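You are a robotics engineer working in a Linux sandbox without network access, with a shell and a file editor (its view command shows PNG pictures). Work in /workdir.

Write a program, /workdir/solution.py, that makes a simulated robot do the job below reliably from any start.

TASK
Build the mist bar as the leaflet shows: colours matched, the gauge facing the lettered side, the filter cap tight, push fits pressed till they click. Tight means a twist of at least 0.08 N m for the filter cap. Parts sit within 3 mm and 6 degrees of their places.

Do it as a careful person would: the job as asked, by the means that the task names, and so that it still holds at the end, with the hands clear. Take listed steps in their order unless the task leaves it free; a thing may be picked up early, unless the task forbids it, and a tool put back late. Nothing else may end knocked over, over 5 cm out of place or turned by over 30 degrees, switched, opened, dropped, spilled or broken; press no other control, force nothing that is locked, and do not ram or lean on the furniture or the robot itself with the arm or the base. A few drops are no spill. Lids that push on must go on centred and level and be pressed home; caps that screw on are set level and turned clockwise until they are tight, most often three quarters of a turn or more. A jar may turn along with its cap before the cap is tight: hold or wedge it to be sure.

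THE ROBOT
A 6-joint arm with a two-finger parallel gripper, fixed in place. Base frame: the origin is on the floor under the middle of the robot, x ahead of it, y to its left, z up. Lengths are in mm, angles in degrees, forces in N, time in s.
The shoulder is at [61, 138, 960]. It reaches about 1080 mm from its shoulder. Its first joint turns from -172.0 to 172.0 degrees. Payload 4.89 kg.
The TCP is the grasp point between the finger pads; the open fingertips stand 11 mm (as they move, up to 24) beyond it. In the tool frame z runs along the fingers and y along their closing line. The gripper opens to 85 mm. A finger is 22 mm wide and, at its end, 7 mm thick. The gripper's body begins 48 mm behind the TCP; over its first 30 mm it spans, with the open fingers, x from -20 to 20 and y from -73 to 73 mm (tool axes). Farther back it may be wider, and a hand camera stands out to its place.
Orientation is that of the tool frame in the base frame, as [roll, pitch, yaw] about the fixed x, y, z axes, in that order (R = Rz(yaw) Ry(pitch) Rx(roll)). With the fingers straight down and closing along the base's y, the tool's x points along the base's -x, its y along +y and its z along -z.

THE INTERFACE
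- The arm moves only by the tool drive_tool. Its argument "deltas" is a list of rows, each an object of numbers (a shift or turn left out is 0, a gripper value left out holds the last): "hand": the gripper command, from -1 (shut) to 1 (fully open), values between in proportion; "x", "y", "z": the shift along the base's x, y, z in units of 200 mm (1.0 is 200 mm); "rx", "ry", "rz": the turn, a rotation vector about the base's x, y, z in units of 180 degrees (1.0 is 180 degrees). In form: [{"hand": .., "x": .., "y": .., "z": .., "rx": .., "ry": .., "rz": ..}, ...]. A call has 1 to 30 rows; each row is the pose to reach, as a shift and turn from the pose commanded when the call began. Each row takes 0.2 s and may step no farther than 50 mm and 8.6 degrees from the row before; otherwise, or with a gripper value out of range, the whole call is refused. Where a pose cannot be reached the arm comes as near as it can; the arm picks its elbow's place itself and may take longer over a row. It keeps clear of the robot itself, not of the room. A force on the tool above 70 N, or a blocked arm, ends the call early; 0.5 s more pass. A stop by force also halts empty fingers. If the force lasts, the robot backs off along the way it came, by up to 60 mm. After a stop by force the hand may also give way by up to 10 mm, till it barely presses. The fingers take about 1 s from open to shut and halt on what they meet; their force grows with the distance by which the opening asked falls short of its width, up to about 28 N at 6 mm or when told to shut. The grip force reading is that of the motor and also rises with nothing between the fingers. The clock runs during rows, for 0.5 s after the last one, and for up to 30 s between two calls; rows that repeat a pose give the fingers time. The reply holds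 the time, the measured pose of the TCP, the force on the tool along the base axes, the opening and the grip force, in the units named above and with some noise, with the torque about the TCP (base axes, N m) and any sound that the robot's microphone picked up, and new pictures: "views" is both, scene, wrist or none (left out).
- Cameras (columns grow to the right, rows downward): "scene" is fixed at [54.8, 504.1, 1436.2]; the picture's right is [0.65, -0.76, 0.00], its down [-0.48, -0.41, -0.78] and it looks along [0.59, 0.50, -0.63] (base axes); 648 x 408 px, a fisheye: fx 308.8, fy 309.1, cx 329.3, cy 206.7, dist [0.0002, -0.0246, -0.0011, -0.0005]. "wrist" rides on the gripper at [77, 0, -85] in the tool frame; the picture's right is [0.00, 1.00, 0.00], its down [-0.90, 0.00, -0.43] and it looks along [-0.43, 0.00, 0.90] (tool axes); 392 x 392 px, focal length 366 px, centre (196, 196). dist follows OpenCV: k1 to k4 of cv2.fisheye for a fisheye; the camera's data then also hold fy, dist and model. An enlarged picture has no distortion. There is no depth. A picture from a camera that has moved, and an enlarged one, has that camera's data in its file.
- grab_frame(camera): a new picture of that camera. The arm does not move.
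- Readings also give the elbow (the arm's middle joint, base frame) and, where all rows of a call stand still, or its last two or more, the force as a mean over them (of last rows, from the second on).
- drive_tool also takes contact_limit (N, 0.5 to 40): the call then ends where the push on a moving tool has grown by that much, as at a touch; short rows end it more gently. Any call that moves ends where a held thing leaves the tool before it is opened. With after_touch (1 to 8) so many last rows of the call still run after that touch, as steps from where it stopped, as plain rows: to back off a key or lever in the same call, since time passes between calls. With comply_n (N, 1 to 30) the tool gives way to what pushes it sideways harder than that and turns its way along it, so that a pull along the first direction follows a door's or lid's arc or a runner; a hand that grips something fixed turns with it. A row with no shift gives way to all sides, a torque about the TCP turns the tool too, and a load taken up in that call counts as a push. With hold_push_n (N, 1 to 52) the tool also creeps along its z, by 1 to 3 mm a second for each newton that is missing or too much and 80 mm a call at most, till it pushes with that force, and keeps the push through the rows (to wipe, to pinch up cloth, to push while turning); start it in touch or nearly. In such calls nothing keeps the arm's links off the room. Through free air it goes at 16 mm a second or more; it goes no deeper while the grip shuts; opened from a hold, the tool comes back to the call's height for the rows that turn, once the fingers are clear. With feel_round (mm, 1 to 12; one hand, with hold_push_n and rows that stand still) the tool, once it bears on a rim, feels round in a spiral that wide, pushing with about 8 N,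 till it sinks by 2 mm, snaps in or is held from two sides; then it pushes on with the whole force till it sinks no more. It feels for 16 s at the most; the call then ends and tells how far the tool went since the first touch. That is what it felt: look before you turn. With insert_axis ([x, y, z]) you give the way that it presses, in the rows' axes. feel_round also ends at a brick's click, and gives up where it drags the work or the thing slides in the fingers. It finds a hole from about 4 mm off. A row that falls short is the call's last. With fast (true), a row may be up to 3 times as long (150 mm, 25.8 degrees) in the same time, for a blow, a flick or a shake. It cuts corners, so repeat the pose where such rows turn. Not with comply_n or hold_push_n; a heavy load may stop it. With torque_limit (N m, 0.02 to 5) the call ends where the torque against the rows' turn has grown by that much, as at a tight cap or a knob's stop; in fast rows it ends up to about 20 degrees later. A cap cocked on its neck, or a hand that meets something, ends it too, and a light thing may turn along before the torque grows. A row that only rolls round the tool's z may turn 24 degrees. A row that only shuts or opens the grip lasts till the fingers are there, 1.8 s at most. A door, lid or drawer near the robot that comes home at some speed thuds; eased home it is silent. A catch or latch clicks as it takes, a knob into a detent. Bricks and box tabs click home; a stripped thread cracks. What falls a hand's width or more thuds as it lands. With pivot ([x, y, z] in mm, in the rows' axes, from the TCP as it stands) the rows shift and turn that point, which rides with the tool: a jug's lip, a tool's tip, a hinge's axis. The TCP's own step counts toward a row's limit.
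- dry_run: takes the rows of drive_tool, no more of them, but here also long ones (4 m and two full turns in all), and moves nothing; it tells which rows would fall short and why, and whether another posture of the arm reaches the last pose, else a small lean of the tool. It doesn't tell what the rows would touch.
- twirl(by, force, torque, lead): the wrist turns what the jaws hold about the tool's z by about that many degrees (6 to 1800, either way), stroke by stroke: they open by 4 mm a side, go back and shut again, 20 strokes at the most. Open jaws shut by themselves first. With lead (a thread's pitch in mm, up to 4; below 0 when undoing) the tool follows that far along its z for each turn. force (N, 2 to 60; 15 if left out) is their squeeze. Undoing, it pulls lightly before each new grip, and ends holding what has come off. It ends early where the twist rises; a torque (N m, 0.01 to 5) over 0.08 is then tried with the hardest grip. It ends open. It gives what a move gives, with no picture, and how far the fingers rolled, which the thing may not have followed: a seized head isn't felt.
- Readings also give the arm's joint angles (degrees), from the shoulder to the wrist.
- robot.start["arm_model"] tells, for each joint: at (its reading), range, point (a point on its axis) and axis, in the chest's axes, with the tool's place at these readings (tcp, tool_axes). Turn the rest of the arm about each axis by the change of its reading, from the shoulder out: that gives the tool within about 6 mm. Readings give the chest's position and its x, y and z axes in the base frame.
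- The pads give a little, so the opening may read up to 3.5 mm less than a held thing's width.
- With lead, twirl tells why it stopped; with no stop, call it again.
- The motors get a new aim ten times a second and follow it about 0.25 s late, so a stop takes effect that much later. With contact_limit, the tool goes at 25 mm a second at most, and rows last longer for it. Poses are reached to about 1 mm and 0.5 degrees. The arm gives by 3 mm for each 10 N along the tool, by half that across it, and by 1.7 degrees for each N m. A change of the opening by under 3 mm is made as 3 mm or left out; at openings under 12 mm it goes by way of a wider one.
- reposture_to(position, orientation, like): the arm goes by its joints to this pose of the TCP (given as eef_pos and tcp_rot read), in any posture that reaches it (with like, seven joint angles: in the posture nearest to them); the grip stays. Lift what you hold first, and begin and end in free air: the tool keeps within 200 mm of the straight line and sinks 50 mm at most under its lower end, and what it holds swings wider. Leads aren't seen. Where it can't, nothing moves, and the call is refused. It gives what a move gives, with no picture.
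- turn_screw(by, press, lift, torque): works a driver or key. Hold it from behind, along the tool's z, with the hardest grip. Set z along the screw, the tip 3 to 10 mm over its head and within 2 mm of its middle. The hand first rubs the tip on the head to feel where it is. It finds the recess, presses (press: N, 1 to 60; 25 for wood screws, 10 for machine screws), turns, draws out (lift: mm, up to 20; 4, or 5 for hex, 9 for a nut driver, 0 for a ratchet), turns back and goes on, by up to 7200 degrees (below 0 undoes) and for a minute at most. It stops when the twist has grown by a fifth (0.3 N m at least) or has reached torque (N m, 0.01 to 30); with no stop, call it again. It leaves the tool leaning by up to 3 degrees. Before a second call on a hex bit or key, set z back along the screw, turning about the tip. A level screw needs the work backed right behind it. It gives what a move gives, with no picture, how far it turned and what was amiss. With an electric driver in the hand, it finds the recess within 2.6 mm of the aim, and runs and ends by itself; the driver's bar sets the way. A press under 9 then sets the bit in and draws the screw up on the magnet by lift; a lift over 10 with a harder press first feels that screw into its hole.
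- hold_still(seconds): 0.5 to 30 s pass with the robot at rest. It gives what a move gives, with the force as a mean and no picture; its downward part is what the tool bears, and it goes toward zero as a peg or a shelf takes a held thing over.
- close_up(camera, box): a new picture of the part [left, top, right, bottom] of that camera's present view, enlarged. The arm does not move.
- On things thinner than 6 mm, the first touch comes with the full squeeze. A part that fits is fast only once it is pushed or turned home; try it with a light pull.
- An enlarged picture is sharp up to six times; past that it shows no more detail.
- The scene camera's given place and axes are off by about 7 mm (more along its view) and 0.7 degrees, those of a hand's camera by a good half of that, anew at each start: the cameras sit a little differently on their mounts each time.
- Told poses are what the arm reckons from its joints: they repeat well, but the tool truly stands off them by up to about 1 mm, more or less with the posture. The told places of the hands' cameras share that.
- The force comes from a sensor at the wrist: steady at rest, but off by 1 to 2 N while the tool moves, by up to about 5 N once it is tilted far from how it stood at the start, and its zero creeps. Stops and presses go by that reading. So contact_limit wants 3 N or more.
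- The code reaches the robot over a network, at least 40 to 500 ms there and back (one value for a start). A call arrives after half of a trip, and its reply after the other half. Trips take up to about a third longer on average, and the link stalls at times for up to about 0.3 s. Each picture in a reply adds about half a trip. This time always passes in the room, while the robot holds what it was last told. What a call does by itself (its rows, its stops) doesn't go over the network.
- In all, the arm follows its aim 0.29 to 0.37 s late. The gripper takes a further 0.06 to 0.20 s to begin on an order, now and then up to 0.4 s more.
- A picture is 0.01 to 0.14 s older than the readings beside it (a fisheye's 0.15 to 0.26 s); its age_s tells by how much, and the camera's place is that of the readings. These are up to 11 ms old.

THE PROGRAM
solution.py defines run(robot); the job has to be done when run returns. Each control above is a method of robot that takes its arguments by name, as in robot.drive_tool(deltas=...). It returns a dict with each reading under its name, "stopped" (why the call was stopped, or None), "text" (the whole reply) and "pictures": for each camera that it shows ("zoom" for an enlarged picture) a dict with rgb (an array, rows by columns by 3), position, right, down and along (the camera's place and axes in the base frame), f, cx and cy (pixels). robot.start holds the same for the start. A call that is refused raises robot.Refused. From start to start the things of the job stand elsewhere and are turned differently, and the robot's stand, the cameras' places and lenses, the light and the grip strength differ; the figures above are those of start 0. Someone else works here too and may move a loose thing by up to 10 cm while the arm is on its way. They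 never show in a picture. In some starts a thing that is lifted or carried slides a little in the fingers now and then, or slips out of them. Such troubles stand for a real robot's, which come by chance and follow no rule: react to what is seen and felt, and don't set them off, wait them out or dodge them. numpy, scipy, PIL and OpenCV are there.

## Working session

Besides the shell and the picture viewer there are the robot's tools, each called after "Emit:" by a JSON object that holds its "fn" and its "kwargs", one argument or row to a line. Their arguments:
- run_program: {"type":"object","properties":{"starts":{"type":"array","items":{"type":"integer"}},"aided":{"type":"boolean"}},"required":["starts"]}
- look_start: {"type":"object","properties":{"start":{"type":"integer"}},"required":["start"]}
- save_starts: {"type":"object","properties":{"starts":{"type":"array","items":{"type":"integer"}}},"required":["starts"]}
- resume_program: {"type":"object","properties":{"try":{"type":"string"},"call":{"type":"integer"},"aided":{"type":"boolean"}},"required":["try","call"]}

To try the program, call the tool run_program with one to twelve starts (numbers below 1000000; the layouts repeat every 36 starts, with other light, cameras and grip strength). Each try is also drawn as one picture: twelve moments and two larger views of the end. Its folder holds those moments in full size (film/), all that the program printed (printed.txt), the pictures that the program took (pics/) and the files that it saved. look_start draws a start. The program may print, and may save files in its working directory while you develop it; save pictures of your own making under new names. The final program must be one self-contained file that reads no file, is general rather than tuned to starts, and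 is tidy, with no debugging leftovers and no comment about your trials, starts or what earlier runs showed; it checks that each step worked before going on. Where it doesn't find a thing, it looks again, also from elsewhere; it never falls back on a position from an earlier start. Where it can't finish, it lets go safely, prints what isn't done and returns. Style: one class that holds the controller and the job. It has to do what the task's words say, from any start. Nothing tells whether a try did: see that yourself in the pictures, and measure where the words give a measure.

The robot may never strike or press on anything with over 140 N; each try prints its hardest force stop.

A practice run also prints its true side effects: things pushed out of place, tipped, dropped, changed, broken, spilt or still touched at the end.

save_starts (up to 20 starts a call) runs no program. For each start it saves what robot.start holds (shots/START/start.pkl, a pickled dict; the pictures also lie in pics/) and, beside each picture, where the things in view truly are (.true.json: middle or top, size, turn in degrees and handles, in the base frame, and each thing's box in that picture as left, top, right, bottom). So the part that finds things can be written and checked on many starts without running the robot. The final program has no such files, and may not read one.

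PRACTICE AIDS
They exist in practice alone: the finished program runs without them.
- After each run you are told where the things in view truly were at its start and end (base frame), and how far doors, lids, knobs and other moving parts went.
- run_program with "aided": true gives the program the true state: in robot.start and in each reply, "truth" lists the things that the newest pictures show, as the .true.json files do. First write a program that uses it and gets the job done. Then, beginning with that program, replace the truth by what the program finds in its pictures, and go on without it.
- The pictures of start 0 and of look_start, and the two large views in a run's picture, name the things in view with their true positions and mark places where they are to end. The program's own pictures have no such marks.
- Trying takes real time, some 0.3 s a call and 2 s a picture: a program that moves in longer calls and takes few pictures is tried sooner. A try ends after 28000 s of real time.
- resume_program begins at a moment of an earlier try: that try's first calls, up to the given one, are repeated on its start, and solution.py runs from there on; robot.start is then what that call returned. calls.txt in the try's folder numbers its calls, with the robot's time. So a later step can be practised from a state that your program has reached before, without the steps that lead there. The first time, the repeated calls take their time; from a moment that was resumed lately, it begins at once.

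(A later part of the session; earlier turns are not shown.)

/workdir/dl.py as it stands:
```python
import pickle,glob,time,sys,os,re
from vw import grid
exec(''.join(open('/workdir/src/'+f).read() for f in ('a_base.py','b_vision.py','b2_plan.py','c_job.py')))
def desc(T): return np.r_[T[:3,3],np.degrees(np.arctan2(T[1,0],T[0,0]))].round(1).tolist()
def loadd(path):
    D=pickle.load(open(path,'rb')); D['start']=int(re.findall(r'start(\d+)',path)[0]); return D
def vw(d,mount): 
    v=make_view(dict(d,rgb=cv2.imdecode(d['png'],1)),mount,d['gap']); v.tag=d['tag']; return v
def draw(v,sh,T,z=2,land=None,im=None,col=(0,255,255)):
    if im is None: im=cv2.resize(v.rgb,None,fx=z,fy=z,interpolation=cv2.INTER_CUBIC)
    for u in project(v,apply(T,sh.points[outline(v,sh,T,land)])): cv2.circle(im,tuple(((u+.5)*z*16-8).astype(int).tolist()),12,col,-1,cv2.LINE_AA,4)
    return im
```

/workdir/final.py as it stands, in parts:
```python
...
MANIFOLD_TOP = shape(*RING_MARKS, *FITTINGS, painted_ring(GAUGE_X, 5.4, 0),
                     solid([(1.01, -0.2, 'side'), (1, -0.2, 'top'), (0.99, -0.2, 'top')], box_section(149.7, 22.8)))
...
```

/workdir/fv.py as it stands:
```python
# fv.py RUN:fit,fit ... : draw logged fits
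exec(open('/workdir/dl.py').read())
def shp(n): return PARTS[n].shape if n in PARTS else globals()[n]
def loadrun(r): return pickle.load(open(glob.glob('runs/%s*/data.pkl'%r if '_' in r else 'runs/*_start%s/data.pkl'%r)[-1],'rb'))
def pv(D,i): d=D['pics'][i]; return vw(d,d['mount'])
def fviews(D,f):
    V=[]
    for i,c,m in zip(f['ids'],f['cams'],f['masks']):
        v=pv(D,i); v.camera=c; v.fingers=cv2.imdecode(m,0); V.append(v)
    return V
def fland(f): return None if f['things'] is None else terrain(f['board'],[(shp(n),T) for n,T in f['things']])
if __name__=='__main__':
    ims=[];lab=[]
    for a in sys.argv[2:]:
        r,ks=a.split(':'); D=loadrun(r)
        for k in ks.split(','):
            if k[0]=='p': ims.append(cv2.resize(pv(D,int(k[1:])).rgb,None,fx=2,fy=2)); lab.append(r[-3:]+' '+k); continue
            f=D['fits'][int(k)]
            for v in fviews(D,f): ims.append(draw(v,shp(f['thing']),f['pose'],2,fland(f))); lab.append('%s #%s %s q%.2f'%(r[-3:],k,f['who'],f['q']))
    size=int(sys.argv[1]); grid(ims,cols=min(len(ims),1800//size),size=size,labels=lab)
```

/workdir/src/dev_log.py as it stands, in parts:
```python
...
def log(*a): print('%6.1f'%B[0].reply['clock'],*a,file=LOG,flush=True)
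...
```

Emit:
{"fn": "run_program", "kwargs": {
  "starts": [180,181,182,183,184,185,186,187,190,198,202,210]
}}

```text
start 180: the program ran to its end; ended at 656 s after 247 calls; force stops 0; side effects: none; picture: runs/015_start180/film.png
truly, at the start (base frame, mm): mist bar manifold middle [593.0, 446.0, 760.0], turned -43.0 degrees; filter cartridge middle [194.0, 571.0, 728.0], turned -41.0 degrees; riser pipe middle [790.0, 276.0, 739.0], turned -54.0 degrees; mist nozzle middle [593.0, 320.0, 741.0], turned -97.0 degrees; riser pipe middle [779.0, 235.0, 763.0], turned -43.0 degrees; mist nozzle middle [916.0, 184.0, 729.0], turned -88.0 degrees; riser pipe middle [823.0, 194.0, 769.0], turned -43.0 degrees; mist nozzle middle [656.0, 141.0, 730.0], turned 119.0 degrees; filter cap middle [261.0, 532.0, 742.0], turned 116.0 degrees; valve wheel middle [456.0, 341.0, 738.0], turned 133.0 degrees; pressure gauge middle [302.0, 601.0, 741.0], turned 122.0 degrees; mist bar board middle [603.0, 449.0, 732.0], turned -43.0 degrees
truly, at the end (base frame, mm): mist bar manifold middle [592.0, 446.0, 760.0], turned -43.0 degrees; riser pipe middle [568.0, 455.0, 777.0], turned -78.0 degrees; mist nozzle middle [593.0, 320.0, 741.0], turned -97.0 degrees; riser pipe middle [779.0, 235.0, 763.0], turned -43.0 degrees; mist nozzle middle [916.0, 184.0, 729.0], turned -88.0 degrees; riser pipe middle [823.0, 194.0, 769.0], turned -43.0 degrees; mist nozzle middle [656.0, 141.0, 730.0], turned 119.0 degrees; filter cap middle [505.0, 528.0, 786.0], turned 117.0 degrees; valve wheel middle [542.0, 494.0, 789.0], turned 46.0 degrees; pressure gauge middle [302.0, 601.0, 741.0], turned 122.0 degrees
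Not done: red riser, yellow riser, blue riser, red nozzle, yellow nozzle, blue nozzle, gauge

start 181: the program ran to its end; ended at 1374 s after 600 calls; force stops 0; side effects: none; picture: runs/015_start181/film.png
truly, at the start (base frame, mm): mist bar manifold middle [598.0, 546.0, 760.0], turned -43.0 degrees; filter cartridge middle [291.0, 743.0, 754.0], turned -117.0 degrees; riser pipe middle [754.0, 321.0, 739.0], turned -78.0 degrees; mist nozzle middle [678.0, 219.0, 730.0], turned -175.0 degrees; riser pipe middle [788.0, 338.0, 763.0], turned -43.0 degrees; mist nozzle middle [684.0, 303.0, 742.0], turned 18.0 degrees; riser pipe middle [832.0, 297.0, 769.0], turned -43.0 degrees; mist nozzle middle [747.0, 265.0, 742.0], turned -23.0 degrees; filter cap middle [323.0, 572.0, 741.0], turned 21.0 degrees; valve wheel middle [457.0, 518.0, 743.0], turned 147.0 degrees; pressure gauge middle [448.0, 683.0, 741.0], turned -52.0 degrees
truly, at the end (base frame, mm): mist bar manifold middle [599.0, 547.0, 760.0], turned -43.0 degrees; riser pipe middle [585.0, 560.0, 782.0], turned -107.0 degrees; mist nozzle middle [678.0, 219.0, 730.0], turned -175.0 degrees; riser pipe middle [622.0, 526.0, 788.0], turned -33.0 degrees; mist nozzle middle [685.0, 303.0, 742.0], turned 18.0 degrees; riser pipe middle [658.0, 491.0, 798.0], turned -60.0 degrees; mist nozzle middle [748.0, 266.0, 742.0], turned -23.0 degrees; filter cap middle [511.0, 628.0, 786.0], turned 6.0 degrees; valve wheel middle [548.0, 594.0, 789.0], turned 93.0 degrees; pressure gauge middle [449.0, 684.0, 741.0], turned -52.0 degrees; mist bar board middle [610.0, 550.0, 732.0], turned -43.0 degrees
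truly, parts that move: saucers drawer slides from 0 (shut) to 270 (open) mm: 0 at the start, 0 to 0 on the way, 0 at the end
Not done: blue riser, red nozzle, yellow nozzle, blue nozzle, gauge

start 182: the program ran to its end; ended at 1070 s after 442 calls; force stops 0; side effects: none; picture: runs/015_start182/film.png
truly, at the start (base frame, mm): mist bar manifold middle [521.0, 494.0, 760.0], turned -45.0 degrees; filter cartridge middle [252.0, 516.0, 742.0], turned -33.0 degrees; riser pipe middle [698.0, 237.0, 739.0], turned 134.0 degrees; mist nozzle middle [808.0, 318.0, 741.0], turned 69.0 degrees; riser pipe middle [702.0, 278.0, 763.0], turned -45.0 degrees; mist nozzle middle [747.0, 190.0, 741.0], turned -58.0 degrees; riser pipe middle [745.0, 235.0, 769.0], turned -45.0 degrees; mist nozzle middle [613.0, 506.0, 741.0], turned 168.0 degrees; filter cap middle [297.0, 636.0, 747.0], turned 41.0 degrees; valve wheel middle [519.0, 615.0, 743.0], turned 174.0 degrees; pressure gauge middle [488.0, 423.0, 741.0], turned -2.0 degrees
truly, at the end (base frame, mm): mist bar manifold middle [521.0, 494.0, 760.0], turned -45.0 degrees; riser pipe middle [507.0, 507.0, 782.0], turned -121.0 degrees; mist nozzle middle [507.0, 507.0, 811.0], turned -115.0 degrees; riser pipe middle [543.0, 472.0, 788.0], turned -49.0 degrees; mist nozzle middle [543.0, 472.0, 823.0], turned -161.0 degrees; riser pipe middle [578.0, 437.0, 794.0], turned -25.0 degrees; mist nozzle middle [578.0, 437.0, 835.0], turned 4.0 degrees; filter cap middle [437.0, 578.0, 786.0], turned 32.0 degrees; valve wheel middle [472.0, 543.0, 789.0], turned 90.0 degrees; pressure gauge middle [613.0, 401.0, 788.0], turned -45.0 degrees; mist bar board middle [532.0, 497.0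, 732.0], turned -45.0 degrees
truly, parts that move: saucers drawer slides from 0 (shut) to 270 (open) mm: 0 at the start, 0 to 0 on the way, 0 at the end
The mist bar is built.

start 183: the program ran to its end; ended at 281 s after 58 calls; force stops 0; side effects: none; picture: runs/015_start183/film.png
truly, at the start (base frame, mm): mist bar manifold middle [627.0, 665.0, 760.0], turned 139.0 degrees; filter cartridge middle [552.0, 556.0, 754.0], turned 152.0 degrees; filter cap middle [434.0, 679.0, 747.0], turned 56.0 degrees; pressure gauge middle [264.0, 809.0, 741.0], turned -40.0 degrees
truly, at the end (base frame, mm): mist bar manifold middle [627.0, 665.0, 760.0], turned 139.0 degrees; filter cap middle [434.0, 679.0, 747.0], turned 56.0 degrees
truly, parts that move: clip jar lid turns from 0 (shut) to 220 (open) degrees: 220 at the start, 220 to 220 on the way, 220 at the end
Not done: filter cartridge, filter cap, valve wheel, red riser, yellow riser, blue riser, red nozzle, yellow nozzle, blue nozzle, gauge

start 184: the program ran to its end; ended at 1040 s after 406 calls; force stops 0; side effects: none; picture: runs/015_start184/film.png
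truly, at the start (base frame, mm): mist bar manifold middle [663.0, 423.0, 760.0], turned -45.0 degrees; filter cartridge middle [333.0, 579.0, 754.0], turned -138.0 degrees; riser pipe middle [892.0, 215.0, 739.0], turned -64.0 degrees; mist nozzle middle [877.0, 400.0, 741.0], turned -16.0 degrees; riser pipe middle [844.0, 207.0, 763.0], turned -45.0 degrees; mist nozzle middle [891.0, 54.0, 729.0], turned 148.0 degrees; riser pipe middle [886.0, 165.0, 769.0], turned -45.0 degrees; mist nozzle middle [917.0, 304.0, 741.0], turned -70.0 degrees; filter cap middle [618.0, 327.0, 747.0], turned 84.0 degrees; valve wheel middle [522.0, 674.0, 743.0], turned -21.0 degrees; pressure gauge middle [493.0, 486.0, 741.0], turned 42.0 degrees; mist bar board middle [674.0, 427.0, 732.0], turned -45.0 degrees
truly, at the end (base frame, mm): mist bar manifold middle [663.0, 423.0, 760.0], turned -45.0 degrees; mist nozzle middle [649.0, 437.0, 811.0], turned 167.0 degrees; riser pipe middle [685.0, 402.0, 788.0], turned -41.0 degrees; mist nozzle middle [685.0, 402.0, 823.0], turned -115.0 degrees; riser pipe middle [720.0, 366.0, 794.0], turned -30.0 degrees; mist nozzle middle [719.0, 366.0, 836.0], turned -158.0 degrees; filter cap middle [579.0, 508.0, 786.0], turned 82.0 degrees; valve wheel middle [614.0, 472.0, 789.0], turned -90.0 degrees; pressure gauge middle [756.0, 331.0, 788.0], turned -45.0 degrees; mist bar board middle [674.0, 427.0, 732.0], turned -45.0 degrees
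truly, parts that move: saucers drawer slides from 0 (shut) to 270 (open) mm: 0 at the start, 0 to 0 on the way, 0 at the end
The mist bar is built.

start 185: the program ran to its end; ended at 1140 s after 397 calls; force stops 0; side effects: none; picture: runs/015_start185/film.png
truly, at the start (base frame, mm): mist bar manifold middle [595.0, 453.0, 760.0], turned -56.0 degrees; filter cartridge middle [457.0, 672.0, 754.0], turned -42.0 degrees; riser pipe middle [758.0, 228.0, 739.0], turned -128.0 degrees; mist nozzle middle [697.0, 143.0, 729.0], turned -117.0 degrees; riser pipe middle [809.0, 245.0, 763.0], turned -45.0 degrees; mist nozzle middle [746.0, 143.0, 742.0], turned -88.0 degrees; riser pipe middle [851.0, 202.0, 769.0], turned -45.0 degrees; mist nozzle middle [816.0, 493.0, 741.0], turned -169.0 degrees; filter cap middle [343.0, 646.0, 747.0], turned 145.0 degrees; valve wheel middle [748.0, 486.0, 743.0], turned -137.0 degrees; pressure gauge middle [483.0, 381.0, 737.0], turned 19.0 degrees; mist bar board middle [640.0, 465.0, 732.0], turned -45.0 degrees
truly, at the end (base frame, mm): mist bar manifold middle [594.0, 452.0, 760.0], turned -56.0 degrees; riser pipe middle [584.0, 469.0, 782.0], turned -24.0 degrees; mist nozzle middle [584.0, 469.0, 812.0], turned -46.0 degrees; riser pipe middle [611.0, 427.0, 788.0], turned -32.0 degrees; mist nozzle middle [611.0, 427.0, 823.0], turned -104.0 degrees; riser pipe middle [639.0, 386.0, 794.0], turned -30.0 degrees; mist nozzle middle [639.0, 386.0, 835.0], turned -108.0 degrees; filter cap middle [528.0, 552.0, 786.0], turned 125.0 degrees; valve wheel middle [556.0, 510.0, 789.0], turned -56.0 degrees; pressure gauge middle [667.0, 344.0, 788.0], turned -55.0 degrees; mist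 bar board middle [640.0, 465.0, 732.0], turned -45.0 degrees
The mist bar is built.

start 186: the program ran to its end; ended at 1774 s after 675 calls; force stops 0; side effects: none; picture: runs/015_start186/film.png
truly, at the start (base frame, mm): mist bar manifold middle [583.0, 423.0, 760.0], turned -45.0 degrees; filter cartridge middle [470.0, 587.0, 754.0], turned -158.0 degrees; riser pipe middle [805.0, 232.0, 739.0], turned -143.0 degrees; mist nozzle middle [636.0, 126.0, 729.0], turned -131.0 degrees; riser pipe middle [762.0, 206.0, 763.0], turned -45.0 degrees; mist nozzle middle [848.0, 292.0, 742.0], turned 115.0 degrees; riser pipe middle [805.0, 163.0, 769.0], turned -45.0 degrees; mist nozzle middle [785.0, 122.0, 742.0], turned 111.0 degrees; filter cap middle [596.0, 568.0, 747.0], turned 54.0 degrees; valve wheel middle [521.0, 352.0, 743.0], turned -82.0 degrees; pressure gauge middle [373.0, 428.0, 741.0], turned 110.0 degrees; mist bar board middle [594.0, 426.0, 732.0], turned -45.0 degrees
truly, at the end (base frame, mm): mist bar manifold middle [583.0, 423.0, 760.0], turned -45.0 degrees; riser pipe middle [569.0, 437.0, 782.0], turned -103.0 degrees; mist nozzle middle [569.0, 437.0, 812.0], turned 3.0 degrees; riser pipe middle [605.0, 402.0, 788.0], turned -43.0 degrees; mist nozzle middle [605.0, 402.0, 823.0], turned 179.0 degrees; riser pipe middle [640.0, 366.0, 794.0], turned -41.0 degrees; mist nozzle middle [640.0, 366.0, 836.0], turned 167.0 degrees; filter cap middle [499.0, 508.0, 786.0], turned 37.0 degrees; valve wheel middle [534.0, 473.0, 789.0], turned -141.0 degrees; pressure gauge middle [682.0, 324.0, 785.0], turned -46.0 degrees; mist bar board middle [594.0, 426.0, 732.0], turned -45.0 degrees
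Not done: gauge

start 187: the program ran to its end; ended at 940 s after 356 calls; force stops 0; side effects: mister yellow nozzle on the floor; picture: runs/015_start187/film.png
truly, at the start (base frame, mm): mist bar manifold middle [635.0, 621.0, 760.0], turned -44.0 degrees; filter cartridge middle [524.0, 486.0, 728.0], turned 136.0 degrees; riser pipe middle [870.0, 398.0, 739.0], turned -161.0 degrees; riser pipe middle [818.0, 407.0, 763.0], turned -44.0 degrees; mist nozzle middle [753.0, 297.0, 741.0], turned -86.0 degrees; riser pipe middle [861.0, 365.0, 769.0], turned -44.0 degrees; filter cap middle [387.0, 826.0, 747.0], turned -113.0 degrees; valve wheel middle [694.0, 700.0, 743.0], turned -105.0 degrees; pressure gauge middle [532.0, 811.0, 741.0], turned 82.0 degrees
truly, at the end (base frame, mm): mist bar manifold middle [635.0, 621.0, 760.0], turned -44.0 degrees; mist nozzle middle [591.0, 158.0, 10.0], turned -88.0 degrees; riser pipe middle [692.0, 565.0, 794.0], turned 11.0 degrees; filter cap middle [550.0, 705.0, 786.0], turned -140.0 degrees; valve wheel middle [585.0, 670.0, 789.0], turned -179.0 degrees; pressure gauge middle [532.0, 811.0, 741.0], turned 82.0 degrees
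truly, parts that move: saucers drawer slides from 0 (shut) to 270 (open) mm: 0 at the start, 0 to 0 on the way, 0 at the end
Not done: yellow nozzle, blue nozzle, gauge

start 190: the program ran to its end; ended at 1272 s after 479 calls; force stops 0; side effects: none; picture: runs/015_start190/film.png
truly, at the start (base frame, mm): mist bar manifold middle [509.0, 576.0, 760.0], turned -54.0 degrees; riser pipe middle [713.0, 357.0, 739.0], turned 64.0 degrees; mist nozzle middle [739.0, 533.0, 741.0], turned 68.0 degrees; riser pipe middle [705.0, 297.0, 763.0], turned -44.0 degrees; mist nozzle middle [808.0, 355.0, 741.0], turned 39.0 degrees; riser pipe middle [748.0, 256.0, 769.0], turned -44.0 degrees; mist nozzle middle [745.0, 214.0, 741.0], turned 55.0 degrees; filter cap middle [199.0, 664.0, 747.0], turned 20.0 degrees; valve wheel middle [362.0, 438.0, 732.0], turned -132.0 degrees; pressure gauge middle [450.0, 405.0, 741.0], turned -143.0 degrees; mist bar board middle [531.0, 513.0, 732.0], turned -44.0 degrees
truly, at the end (base frame, mm): mist bar manifold middle [509.0, 576.0, 760.0], turned -53.0 degrees; mist nozzle middle [497.0, 592.0, 811.0], turned 33.0 degrees; riser pipe middle [527.0, 552.0, 788.0], turned -9.0 degrees; mist nozzle middle [527.0, 552.0, 823.0], turned -144.0 degrees; riser pipe middle [557.0, 512.0, 794.0], turned -23.0 degrees; mist nozzle middle [557.0, 512.0, 835.0], turned -143.0 degrees; filter cap middle [438.0, 672.0, 786.0], turned 19.0 degrees; valve wheel middle [468.0, 632.0, 789.0], turned -53.0 degrees; pressure gauge middle [587.0, 471.0, 788.0], turned -53.0 degrees; mist bar board middle [531.0, 513.0, 732.0], turned -44.0 degrees
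The mist bar is built.

start 198: the program did not end by itself; ended at 148 s after 56 calls; force stops 0; side effects: none; picture: runs/015_start198/film.png
truly, at the start (base frame, mm): mist bar manifold middle [628.0, 550.0, 760.0], turned 96.0 degrees; filter cartridge middle [496.0, 381.0, 754.0], turned -53.0 degrees; riser pipe middle [732.0, 292.0, 739.0], turned 108.0 degrees; mist nozzle middle [764.0, 378.0, 741.0], turned 117.0 degrees; riser pipe middle [773.0, 278.0, 763.0], turned -45.0 degrees; mist nozzle middle [589.0, 235.0, 729.0], turned -10.0 degrees; riser pipe middle [815.0, 235.0, 769.0], turned -45.0 degrees; filter cap middle [289.0, 665.0, 747.0], turned 104.0 degrees; valve wheel middle [861.0, 349.0, 743.0], turned 13.0 degrees; pressure gauge middle [455.0, 468.0, 741.0], turned -113.0 degrees
truly, at the end (base frame, mm): mist bar manifold middle [628.0, 550.0, 760.0], turned 96.0 degrees; filter cartridge middle [496.0, 381.0, 754.0], turned -53.0 degrees; riser pipe middle [732.0, 292.0, 739.0], turned 108.0 degrees; mist nozzle middle [764.0, 378.0, 741.0], turned 117.0 degrees; riser pipe middle [773.0, 278.0, 763.0], turned -45.0 degrees; mist nozzle middle [589.0, 235.0, 729.0], turned -10.0 degrees; riser pipe middle [815.0, 235.0, 769.0], turned -45.0 degrees; filter cap middle [289.0, 665.0, 747.0], turned 104.0 degrees; valve wheel middle [861.0, 349.0, 743.0], turned 13.0 degrees; pressure gauge middle [455.0, 468.0, 741.0], turned -113.0 degrees; mist bar board middle [603.0, 497.0, 732.0], turned -45.0 degrees

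start 202: the program ran to its end; ended at 979 s after 382 calls; force stops 0; side effects: none; picture: runs/015_start202/film.png
truly, at the start (base frame, mm): mist bar manifold middle [639.0, 401.0, 760.0], turned -145.0 degrees; filter cartridge middle [465.0, 696.0, 754.0], turned -158.0 degrees; riser pipe middle [775.0, 257.0, 739.0], turned -39.0 degrees; riser pipe middle [808.0, 243.0, 763.0], turned -45.0 degrees; riser pipe middle [851.0, 200.0, 769.0], turned -45.0 degrees; filter cap middle [411.0, 441.0, 742.0], turned 172.0 degrees; valve wheel middle [638.0, 661.0, 743.0], turned -76.0 degrees; pressure gauge middle [549.0, 553.0, 741.0], turned -104.0 degrees; mist bar board middle [638.0, 462.0, 732.0], turned -45.0 degrees
truly, at the end (base frame, mm): mist bar manifold middle [639.0, 400.0, 760.0], turned -145.0 degrees; riser pipe middle [655.0, 411.0, 782.0], turned -83.0 degrees; mist nozzle middle [655.0, 411.0, 811.0], turned 159.0 degrees; riser pipe middle [614.0, 383.0, 788.0], turned -13.0 degrees; mist nozzle middle [614.0, 383.0, 823.0], turned 139.0 degrees; riser pipe middle [573.0, 354.0, 794.0], turned -14.0 degrees; mist nozzle middle [573.0, 354.0, 835.0], turned 110.0 degrees; filter cap middle [737.0, 469.0, 786.0], turned 169.0 degrees; valve wheel middle [696.0, 440.0, 789.0], turned -100.0 degrees; pressure gauge middle [532.0, 325.0, 788.0], turned -145.0 degrees; mist bar board middle [638.0, 462.0, 732.0], turned -45.0 degrees
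truly, parts that move: saucers drawer slides from 0 (shut) to 270 (open) mm: 0 at the start, 0 to 0 on the way, 0 at the end
The mist bar is built.

start 210: the program ran to its end; ended at 1417 s after 481 calls; force stops 0; side effects: none; picture: runs/015_start210/film.png
truly, at the start (base frame, mm): mist bar manifold middle [666.0, 572.0, 760.0], turned 20.0 degrees; filter cartridge middle [450.0, 512.0, 754.0], turned -1.0 degrees; riser pipe middle [768.0, 304.0, 739.0], turned 109.0 degrees; mist nozzle middle [698.0, 370.0, 741.0], turned 54.0 degrees; riser pipe middle [773.0, 349.0, 763.0], turned -45.0 degrees; mist nozzle middle [409.0, 487.0, 729.0], turned 1.0 degrees; riser pipe middle [815.0, 306.0, 769.0], turned -45.0 degrees; mist nozzle middle [730.0, 166.0, 729.0], turned 10.0 degrees; filter cap middle [518.0, 729.0, 747.0], turned -29.0 degrees; valve wheel middle [536.0, 392.0, 736.0], turned 143.0 degrees; pressure gauge middle [417.0, 603.0, 741.0], turned -104.0 degrees
truly, at the end (base frame, mm): mist bar manifold middle [665.0, 571.0, 760.0], turned 20.0 degrees; riser pipe middle [646.0, 564.0, 782.0], turned -53.0 degrees; mist nozzle middle [646.0, 564.0, 811.0], turned 162.0 degrees; riser pipe middle [693.0, 581.0, 788.0], turned -86.0 degrees; mist nozzle middle [693.0, 581.0, 823.0], turned -90.0 degrees; riser pipe middle [741.0, 598.0, 794.0], turned -27.0 degrees; mist nozzle middle [740.0, 598.0, 835.0], turned -86.0 degrees; filter cap middle [552.0, 531.0, 786.0], turned -47.0 degrees; valve wheel middle [599.0, 548.0, 789.0], turned 110.0 degrees; pressure gauge middle [788.0, 615.0, 788.0], turned 20.0 degrees; mist bar board middle [603.0, 568.0, 732.0], turned -45.0 degrees; mist bar leaflet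 middle [889.0, 900.0, 853.0], turned -52.0 degrees
The mist bar is built.
```

```bash
cd /workdir; cat > lg.sh <<'E'
# lg.sh RUN FROMPATTERN [TO] : compact log
sed -n "/$2/,/${3:-ZZZZ}/p" runs/$1/log.txt | grep -v 'nudge\|force on the tool changed\|ease_in\|has_room True' | tr -d ',' | sed 's/ \+/ /g; s/-0\.0/0/g; s/\b0\.0\b/0/g; s/\[[^]]*\]|moment.*\(the tool went[^|]*\).*/FEEL \1/' | cut -c1-150
E
echo ---198; tail -5 runs/015_start198/log.txt | cut -c1-200; cat runs/015_start198/printed.txt | tail; tail -3 runs/015_start198/calls.txt; echo ---183; cat runs/015_start183/log.txt | cut -c1-200; echo ---180; sh lg.sh 015_start180 'add valve'
```

```text
---198
 129.5   rec filter cartridge q0.24 c0.92 m494 [286.3, 666.8, 752.7] tilt 30 pics [22, 23]
 129.5   rec filter cap q0.77 c0.54 m1207 [288.8, 665.7, 749.1] tilt 0 pics [22, 23]
 129.5   rec gauge q0.23 c0.45 m466 [282.4, 660.9, 766.3] tilt 153 pics [22, 23]
 147.8   rec red riser q0.24 c0.11 m61 [771.1, 371.9, 746.1] tilt 104 pics [24, 25]
 147.8   rec red nozzle q0.83 c0.79 m711 [763.9, 378.7, 742.0] tilt 88 pics [24, 25]
54 145.8 s drive_tool
55 147.8 s drive_tool
56 147.9 s close_up
---183
  75.2 [19] find_bench False
 154.4 [38] find_bench False
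 274.2 [57] find_bench False
 274.2 [57] get_bearings (False, ['filter cartridge', 'filter cap', 'valve wheel', 'red riser', 'yellow riser', 'blue riser', 'red nozzle', 'yellow nozzle', 'blue nozzle', 'gauge'])
 281.4 end cpu 74
---180
 498.1 [160] add valve wheel True
 498.1 [160] plan red riser tilt 0>0 w15 cost2.3/15.8 open 3131 halt [691.2 255.9 739.1 157.1 90.0]
 509.5 fit#22 pick red riser q0.89 shown 174 d [-0.2 0.2 0] rot [0 0 0.3]
 512.5 [164] lower (0.6 'F' [1.4 0 0.4] 'gap' 31.2)
 516.3 [166] pick red riser True
 519.2 fit#23 measure_held red riser q0.88 shown 128 d [-0.1 -0.5 0.5] rot [0 -0.4 0.6]
 523.4 [171] lower (2.6 'F' [1.7 -0.6 1.3] 'gap' 14.7)
 523.4 [171] lay_down True
 526.2 [173] carry red riser (True 'left at' [185.4 -92.5 -30.8])
 526.2 [173] plan red riser tilt 37>51 w15 cost2.9/9.5 open 3131 final
 531.0 fit#24 pick red riser q0.86 shown 155 d [0 0.6 0] rot [0 0 0.2]
 534.2 [177] lower (-0.5 'F' [1.4 -2.0 0.2] 'gap' 31.7)
 538.1 [179] pick red riser True
 543.3 fit#25 measure_held red riser q0.54 shown 107 d [-1.0 0.3 -0.3] rot [-0.4 -5.1 -0.6]
 543.3 fit#26 measure_held red riser q0.36 shown 116 d [1.6 0.2 1.9] rot [-0.1 3.1 -0.8]
 543.3 fit#27 measure_held red riser q0.36 shown 110 d [0.3 0.1 0.4] rot [-0.1 -11.3 -0.4]
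 543.3 fit#28 measure_held red riser q0.29 shown 101 d [1.2 0.1 2.2] rot [0 -0.3 0]
 543.3 fit#29 measure_held red riser q0.24 shown 104 d [-0.3 0.6 3.0] rot [0.2 6.8 0.2]
 543.3 fit#30 measure_held red riser q0.29 shown 93 d [6.2 -0.1 -0.8] rot [-0.7 4.2 -0.3]
 543.3 fit#31 measure_held red riser q0.37 shown 132 d [-1.9 0.1 -0.3] rot [-0.1 1.1 -0.4]
 543.3 fit#32 measure_held red riser q0.58 shown 111 d [3.2 0.3 -0.2] rot [-0.4 8.9 -0.9]
 543.3 fit#33 measure_held red riser q0.57 shown 111 d [1.7 0.3 -1.3] rot [-0.5 -5.9 -0.8]
 543.3 fit#34 measure_held red riser q0.42 shown 109 d [-0.6 0 -1.4] rot [-0.3 -6.8 -0.3]
 543.3 fit#35 measure_held red riser q0.33 shown 105 d [3.6 0.3 -1.9] rot [-1.0 6.5 -0.3]
 543.3 fit#36 measure_held red riser q0.32 shown 157 d [0.8 -0.2 -2.2] rot [-0.1 2.2 -0.3]
 543.3 fit#37 measure_held red riser q0.54 shown 116 d [2.2 0.2 -4.9] rot [-0.4 8.5 -0.8]
 543.3 fit#38 measure_held red riser q0.53 shown 116 d [0.4 0.2 -5.7] rot [-0.5 -6.4 -0.8]
 543.3 fit#39 measure_held red riser q0.76 shown 137 d [4.2 0.3 -2.6] rot [-0.5 1.1 -0.4]
 543.3 fit#40 measure_held red riser q0.40 shown 113 d [0.3 0.3 -2.1] rot [-0.7 6.7 -0.3]
 543.3 fit#41 measure_held red riser q0.39 shown 107 d [-1.9 0.1 0.2] rot [-0.1 4.3 -0.4]
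 543.3 fit#42 measure_held red riser q0.42 shown 104 d [-1.0 0.2 -0.7] rot [-0.2 -2.5 -0.6]
 543.3 fit#43 measure_held red riser q0.64 shown 105 d [0.7 0.3 -0.3] rot [-0.4 -5.2 -0.6]
 543.3 fit#44 measure_held red riser q0.31 shown 76 d [1.8 0.1 -0.7] rot [0.1 0 0.1]
 543.3 fit#45 measure_held red riser q0.44 shown 97 d [2.0 0.2 -0.9] rot [-1.6 4.9 -0.6]
 543.3 fit#46 measure_held red riser q0.31 shown 132 d [-2.6 -0.1 1.7] rot [-0.1 3.1 -0.4]
 543.3 fit#47 measure_held red riser q0.58 shown 109 d [-0.5 0.2 -1.9] rot [-0.4 9.3 -0.7]
 543.3 fit#48 measure_held red riser q0.57 shown 109 d [-2.3 0.3 -2.6] rot [-0.5 -5.6 -0.7]
 543.3 fit#49 measure_held red riser q0.80 shown 136 d [0.2 0.2 2.1] rot [-0.3 1.1 -0.2]
 543.3 fit#50 measure_held red riser q0.37 shown 105 d [-1.0 0.6 0.7] rot [0.2 -2.0 0.1]
 543.3 fit#51 measure_held red riser q0.21 shown 148 d [-1.3 -0.1 -0.5] rot [0 -9.9 0.5]
 543.3 fit#52 measure_held red riser q0.37 shown 125 d [0.1 -0.1 -4.4] rot [-0.6 1.7 -1.5]
 543.3 fit#53 measure_held red riser q0.76 shown 134 d [1.6 0.1 -3.8] rot [0 14.9 0]
 543.3 fit#54 measure_held red riser q0.81 shown 135 d [-0.5 -0.1 -3.4] rot [0.3 0.4 0.2]
 543.3 fit#55 measure_held red riser q0.81 shown 136 d [-2.4 0.1 -2.7] rot [-0.2 -14.0 -0.1]
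 543.3 fit#56 measure_held red riser q0.25 shown 122 d [-2.9 0.3 2.0] rot [-0.1 5.3 -0.4]
 543.3 fit#57 measure_held red riser q0.42 shown 114 d [-1.0 0.2 2.1] rot [-0.6 3.9 -1.2]
 543.3 fit#58 measure_held red riser q0.66 shown 105 d [-3.8 0.4 -0.9] rot [-0.4 -5.1 -0.6]
 543.3 fit#59 measure_held red riser q0.52 shown 105 d [-3.6 0.5 3.6] rot [-0.9 -4.5 -0.7]
 543.3 fit#60 measure_held red riser q0.56 shown 102 d [0.4 -0.5 -1.0] rot [-0.9 -6.3 -0.4]
 543.3 fit#61 measure_held red riser q0.19 shown 149 d [-1.6 0 -0.2] rot [-0.1 -6.8 -0.9]
 543.3 fit#62 measure_held red riser q0.41 shown 119 d [-2.9 0.1 -1.3] rot [-0.6 3.0 -1.4]
 543.3 fit#63 measure_held red riser q0.22 shown 120 d [1.4 -0.3 -1.5] rot [-0.3 6.7 -0.4]
 543.3 fit#64 measure_held red riser q0.62 shown 122 d [-0.7 0 -4.4] rot [0.2 -1.5 0.3]
 543.3 fit#65 measure_held red riser q0.78 shown 136 d [-5.8 0.1 1.2] rot [-0.1 -13.9 0]
 543.3 fit#66 measure_held red riser q0.25 shown 140 d [0.4 -0.2 -4.1] rot [-0.3 9.5 -1.7]
 543.3 fit#67 measure_held red riser q0.19 shown 155 d [0.1 -0.3 -3.8] rot [0 -1.2 0]
 543.3 fit#68 measure_held red riser q0.11 shown 151 d [0.5 0.1 3.4] rot [-0.1 4.1 -0.2]
 543.3 fit#69 measure_held red riser q0.20 shown 144 d [-1.8 -0.2 0.8] rot [-0.8 -2.3 -0.6]
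 543.3 fit#70 measure_held red riser q0.41 shown 136 d [0.4 0.1 -4.3] rot [-0.1 -2.1 0]
 543.3 fit#71 track_manifold MANIFOLD_TOP q0.87 shown 211 d [-0.2 0.7 -0.1] rot [0 0 0.1]
 547.2 fit#72 measure_held red riser q0.73 shown 125 d [0.4 -0.1 -1.0] rot [-0.2 -0.9 -0.1]
 551.3 [187] lower (10.2 'F' [0.4 0.5 1.0] 'gap' 14.7)
 569.2 [201] insert red riser True
 569.2 [201] fit_in red riser True
 572.4 [203] carry red riser (True 'left at' [-28.0 -3.0 5.7])
 586.0 fit#73 track_manifold MANIFOLD_TOP q0.81 shown 1059 d [0.5 -0.6 -0.3] rot [0 0 -0.1]
 586.0 fit#74 seen_at_seat red riser q0.18 shown 286 d [-2.0 -1.5 4.2] rot [1.8 -1.1 1.3]
 586.0 fit#75 seen_at_seat red riser q0.20 shown 289 d [-2.1 -1.1 -1.5] rot [2.6 -2.1 0.1]
 586.0 [208] seen_at_seat red riser False
 653.6 [246] search red riser False
 653.6 [246] add red riser False
 656.1 end cpu 79
```

```bash
cd /workdir && sed -n '/551.3/,/569.2/p' runs/015_start180/log.txt | cut -c1-140; python fv.py 440 015_start180:24,25,55,72,74
```

```text
 551.3 [187] lower (10.2, 'F', [0.4, 0.5, 1.0], 'gap', 14.7)
 552.5 [188] nudge ('z', [597.5, 459.8, 815.7], 'F', [-0.6, -0.2, 5.7])
 553.8 [189] nudge ('z', [597.6, 459.8, 815.7], 'F', [-1.6, -0.5, 10.9])
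 553.8 [189] ease_in 10.1
 555.1 [190] nudge ('z', [597.7, 459.8, 815.6], 'F', [-1.4, -0.6, 15.6])
 556.4 [191] nudge ('z', [597.9, 459.9, 815.6], 'F', [-2.4, -0.9, 19.6])
 557.7 [192] nudge ('z', [597.9, 459.4, 815.2], 'F', [-3.1, 1.3, 23.5])
 559.0 [193] nudge ('z', [596.6, 459.9, 813.3], 'F', [-3.7, -1.0, 23.8])
 560.2 [194] nudge ('z', [595.7, 459.9, 811.0], 'F', [-4.5, -1.1, 23.6])
 561.5 [195] nudge ('z', [595.7, 459.8, 809.2], 'F', [-4.1, -0.9, 23.0])
 562.8 [196] nudge ('z', [594.8, 459.6, 807.6], 'F', [-5.1, 1.0, 23.8])
 564.1 [197] nudge ('z', [594.8, 459.7, 805.4], 'F', [-5.9, -1.0, 24.4])
 565.4 [198] nudge ('z', [593.5, 459.6, 802.7], 'F', [-6.5, 0.8, 24.4])
 566.6 [199] nudge ('z', [592.7, 459.8, 799.9], 'F', [-6.5, -0.9, 21.4])
 566.6 [199] ease_in -0.7
 567.9 [200] nudge ('z', [592.5, 459.7, 799.8], 'F', [-2.4, 2.7, 5.4])
 569.2 [201] nudge ('z', [593.6, 459.4, 799.7], 'F', [0.0, 0.5, 0.0])
```

View /workdir/tmp/a.png

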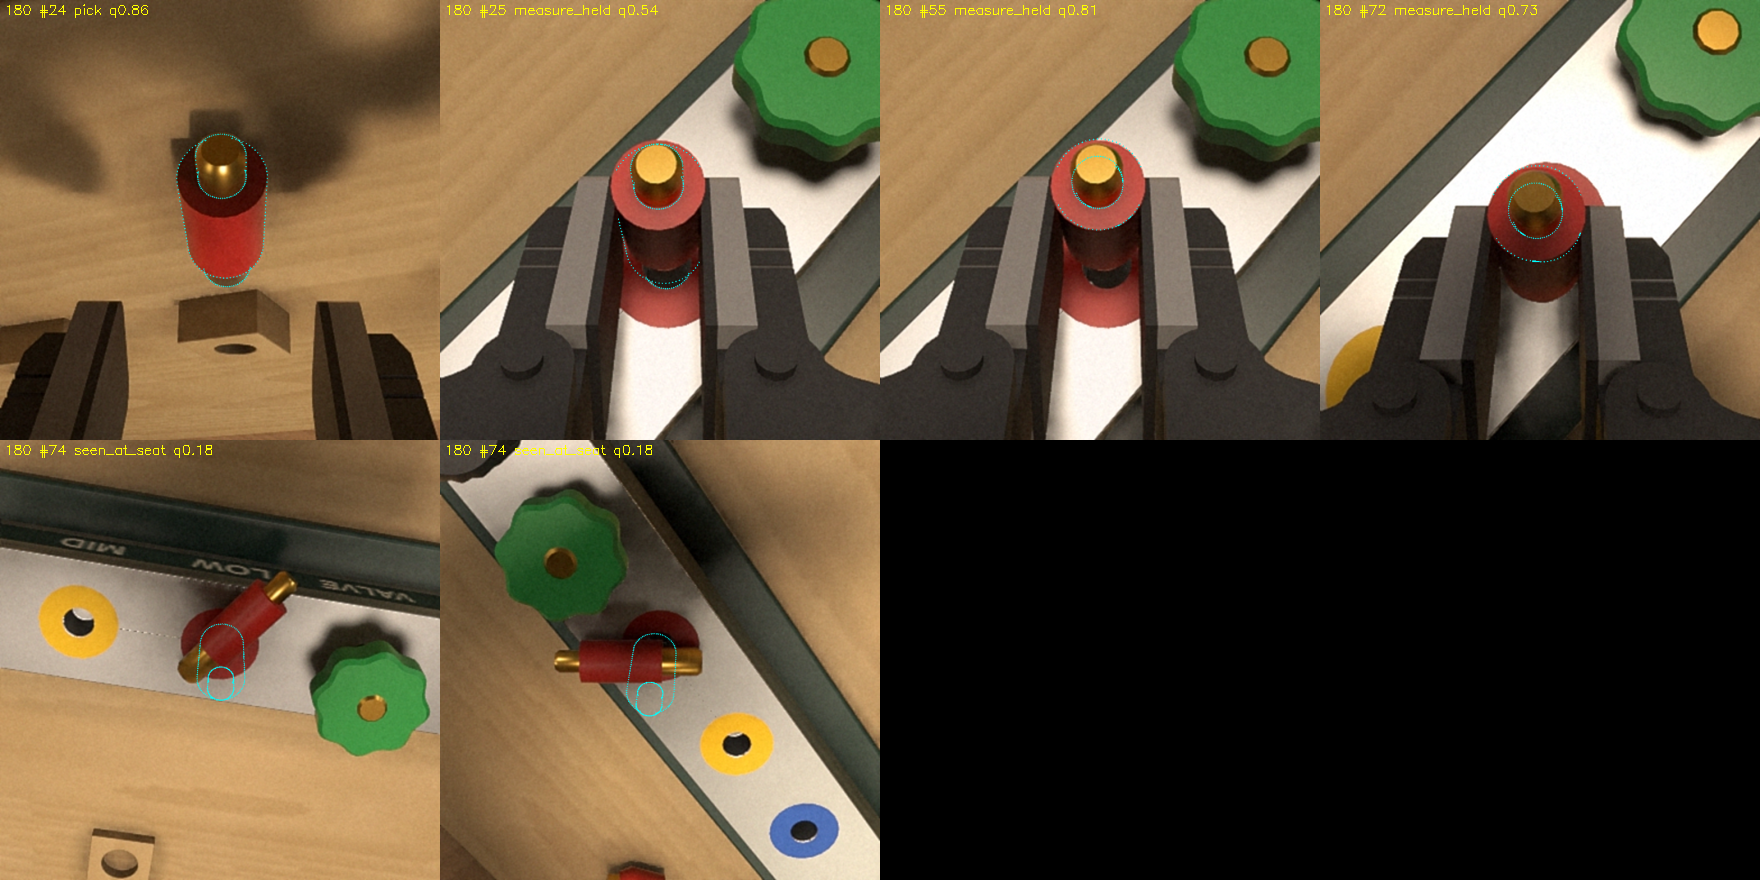

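```bash
cd /workdir && cat > lg.sh <<'E'
# lg.sh RUN FROMPATTERN [TO] : compact log
sed -n "/$2/,/${3:-ZZZZ}/p" runs/$1/log.txt | grep -v 'nudge\|force on the tool changed\|has_room True' | awk '/measure_held/{if($1==t){n++; next} t=$1} {if(n)print "   (+" n " fits)"; n=0; print}' | tr -d ',' | sed 's/ \+/ /g; s/-0\.0/0/g; s/\b0\.0\b/0/g; s/\[[^]]*\]|moment.*\(the tool went[^|]*\).*/FEEL \1/; s/MANIFOLD_TOP //; s/shown /s/' | cut -c1-130
E
sh lg.sh 015_start181 'add yellow riser' | head -90
```

```text
 680.9 [244] add yellow riser True
 680.9 [244] plan blue riser tilt 70>20 w15 cost2.1/18.6 open 3131 halt [799.1 451.3 739.3 73.9 90.0]
 709.3 fit#40 pick blue riser q0.56 s177 d [0.8 -2.5 0] rot [0 0.1 0]
 714.9 [249] lower (-0.3 'F' [-2.8 1.2 0.8] 'gap' 30.8)
 719.0 [251] pick blue riser True
 726.8 fit#41 measure_held blue riser q0.51 s151 d [1.8 0 -0.2] rot [0 -2.5 -0.1]
 (+45 fits)
 731.7 [256] lower (1.2 'F' [0.2 -0.7 2.9] 'gap' 14.8)
 731.7 [256] lay_down True
 734.8 [258] carry blue riser (True 'left at' [241.9 54.3 -32.7])
 734.8 [258] plan blue riser tilt 37>52 w15 cost2.6/9.2 open 3131 final
 741.1 fit#87 pick blue riser q0.68 s211 d [-0.3 2.6 0] rot [0 0 -0.7]
 744.4 [262] lower (0 'F' [0 -0.8 -0.7] 'gap' 30.8)
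 748.5 [264] pick blue riser True
 754.7 fit#88 measure_held blue riser q0.53 s161 d [-1.2 -0.3 0.2] rot [-0.2 0 0.3]
 (+45 fits)
 754.7 fit#134 track_manifold q0.90 s463 d [-0.2 -0.5 0.2] rot [0 0 0.1]
 760.9 [270] lower (-0.2 'F' [0.2 0.2 1.5] 'gap' 14.8)
 760.9 [270] ease_in -0.2
 773.0 [279] ease_in -0.1
 778.4 [283] insert blue riser True
 778.4 [283] fit_in blue riser True
 782.3 [285] carry blue riser (True 'left at' [74.7 -0.1 19.1])
 795.6 fit#135 track_manifold q0.78 s1078 d [0.4 0.6 -0.3] rot [0 0 -0.1]
 795.6 fit#136 seen_at_seat blue riser q0.58 s382 d [-0.9 -0.5 0.1] rot [-0.2 -0.2 2.1]
 795.6 fit#137 seen_at_seat blue riser q0.58 s381 d [-0.9 -0.5 -5.7] rot [-0.2 -0.1 -3.1]
 795.6 [290] seen_at_seat blue riser False
 795.6 [290] plan blue riser tilt 0>0 w15 cost1.9/6.3 open 3131 final
 803.7 fit#138 pick blue riser q0.66 s188 d [0.1 -0.3 0] rot [0 0 0.9]
 807.6 [294] lower (-0.1 'F' [1.4 0.2 -0.1] 'gap' 30.8)
 811.7 [296] pick blue riser True
 814.1 fit#139 measure_held blue riser q0.61 s150 d [0.7 0.2 -0.2] rot [-0.4 0 0]
 814.1 fit#140 track_manifold q0.81 s508 d [0 0 0.2] rot [0 0 0]
 819.1 [302] lower (-0.1 'F' [-0.7 -0.2 0.6] 'gap' 14.8)
 819.1 [302] ease_in -0.1
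 832.6 [312] ease_in -0.2
 838.0 [316] insert blue riser True
 838.0 [316] fit_in blue riser True
 841.3 [318] carry blue riser (True 'left at' [74.3 -1.2 18.7])
 853.7 fit#141 track_manifold q0.81 s1079 d [-0.2 -0.1 0] rot [0 0 0]
 853.7 fit#142 seen_at_seat blue riser q0.59 s382 d [-1.3 -0.4 0.4] rot [0.3 -0.2 3.3]
 853.7 fit#143 seen_at_seat blue riser q0.60 s383 d [-1.3 -0.4 -5.6] rot [0.3 -0.2 -12.1]
 853.7 [323] seen_at_seat blue riser False
 853.7 [323] plan blue riser tilt 14>14 w15 cost1.6/6.5 open 3131 final
 863.1 fit#144 pick blue riser q0.69 s193 d [-0.1 0.1 0] rot [0 0 0.3]
 867.2 [327] lower (0.6 'F' [0.3 0.1 -0.4] 'gap' 31.2)
 871.1 [329] pick blue riser True
 873.8 fit#145 measure_held blue riser q0.46 s137 d [1.9 0.2 -1.9] rot [0.8 5.8 0.2]
 (+45 fits)
 873.8 fit#191 track_manifold q0.92 s476 d [0.1 0.1 -0.1] rot [0 0 0.1]
 879.4 [335] lower (11.5 'F' [0 0.3 1.2] 'gap' 14.8)
 882.1 [337] ease_in 11.5
 882.1 call 338 drive_tool [28.4 51.2 0 61.5 104.2 86.8 12.7]|elbow: [348.1 163.1 1226.8]|joints allow a turn about the tool's z o
 892.4 [342] ease_in 3.1
 903.1 [350] ease_in 0
 908.5 [354] insert blue riser True
 908.5 [354] fit_in blue riser True
 912.0 [356] carry blue riser (True 'left at' [74.3 -2.0 18.6])
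 924.5 fit#192 track_manifold q0.84 s1079 d [0.1 0.1 -0.1] rot [0 0 0]
 924.5 fit#193 seen_at_seat blue riser q0.59 s384 d [-1.1 -0.8 0.3] rot [0.3 -0.2 3.3]
 924.5 fit#194 seen_at_seat blue riser q0.60 s383 d [-1.1 -0.8 -5.6] rot [0.2 -0.2 5.7]
 924.5 [361] seen_at_seat blue riser False
 924.5 [361] plan blue riser tilt 15>15 w15 cost1.6/6.1 open 3131 final
 933.9 fit#195 pick blue riser q0.68 s187 d [-0.2 -0.2 0] rot [0 0 -1.5]
 938.0 [365] lower (-0.5 'F' [-0.1 0.3 1.2] 'gap' 30.8)
 941.9 [367] pick blue riser True
 944.4 fit#196 measure_held blue riser q0.61 s150 d [-0.5 -0.3 1.0] rot [-1.0 0.1 0.2]
 944.4 fit#197 track_manifold q0.88 s475 d [0.1 -0.3 0.2] rot [0 0 0]
 949.4 [373] lower (0.2 'F' [0.3 0.1 0] 'gap' 14.8)
 949.4 [373] ease_in 0.2
 965.6 [385] ease_in -0.7
 969.7 [388] insert blue riser True
 969.7 [388] fit_in blue riser True
 973.6 [390] carry blue riser (True 'left at' [75.3 0 17.8])
 986.6 fit#198 track_manifold q0.83 s1096 d [0 0.3 0.1] rot [0 0 0]
 986.6 fit#199 seen_at_seat blue riser q0.59 s382 d [-1.2 -0.6 0.4] rot [0.1 -0.1 -5.9]
 986.6 fit#200 seen_at_seat blue riser q0.60 s383 d [-1.2 -0.7 -5.5] rot [0.2 -0.1 -7.1]
 986.6 [395] seen_at_seat blue riser False
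 986.6 [395] plan blue riser tilt 15>15 w15 cost1.6/5.9 open 3131 final
 996.3 fit#201 pick blue riser q0.63 s188 d [0.1 -0.1 0] rot [0 0 -1.0]
1000.4 [399] lower (0.1 'F' [0.8 -0.2 0.4] 'gap' 31.2)
1004.3 [401] pick blue riser True
1007.5 fit#202 measure_held blue riser q0.60 s154 d [-0.3 -0.2 1.3] rot [-0.9 -0.2 0.2]
 (+45 fits)
1007.5 fit#248 track_manifold q0.88 s475 d [-0.3 -0.2 0.1] rot [0 0 0]
1013.6 [407] lower (-0.3 'F' [0.2 0.6 0.5] 'gap' 14.8)
1013.6 [407] ease_in -0.3
1028.4 [418] ease_in 0.2
1032.4 [421] insert blue riser True
1032.4 [421] fit_in blue riser True
```

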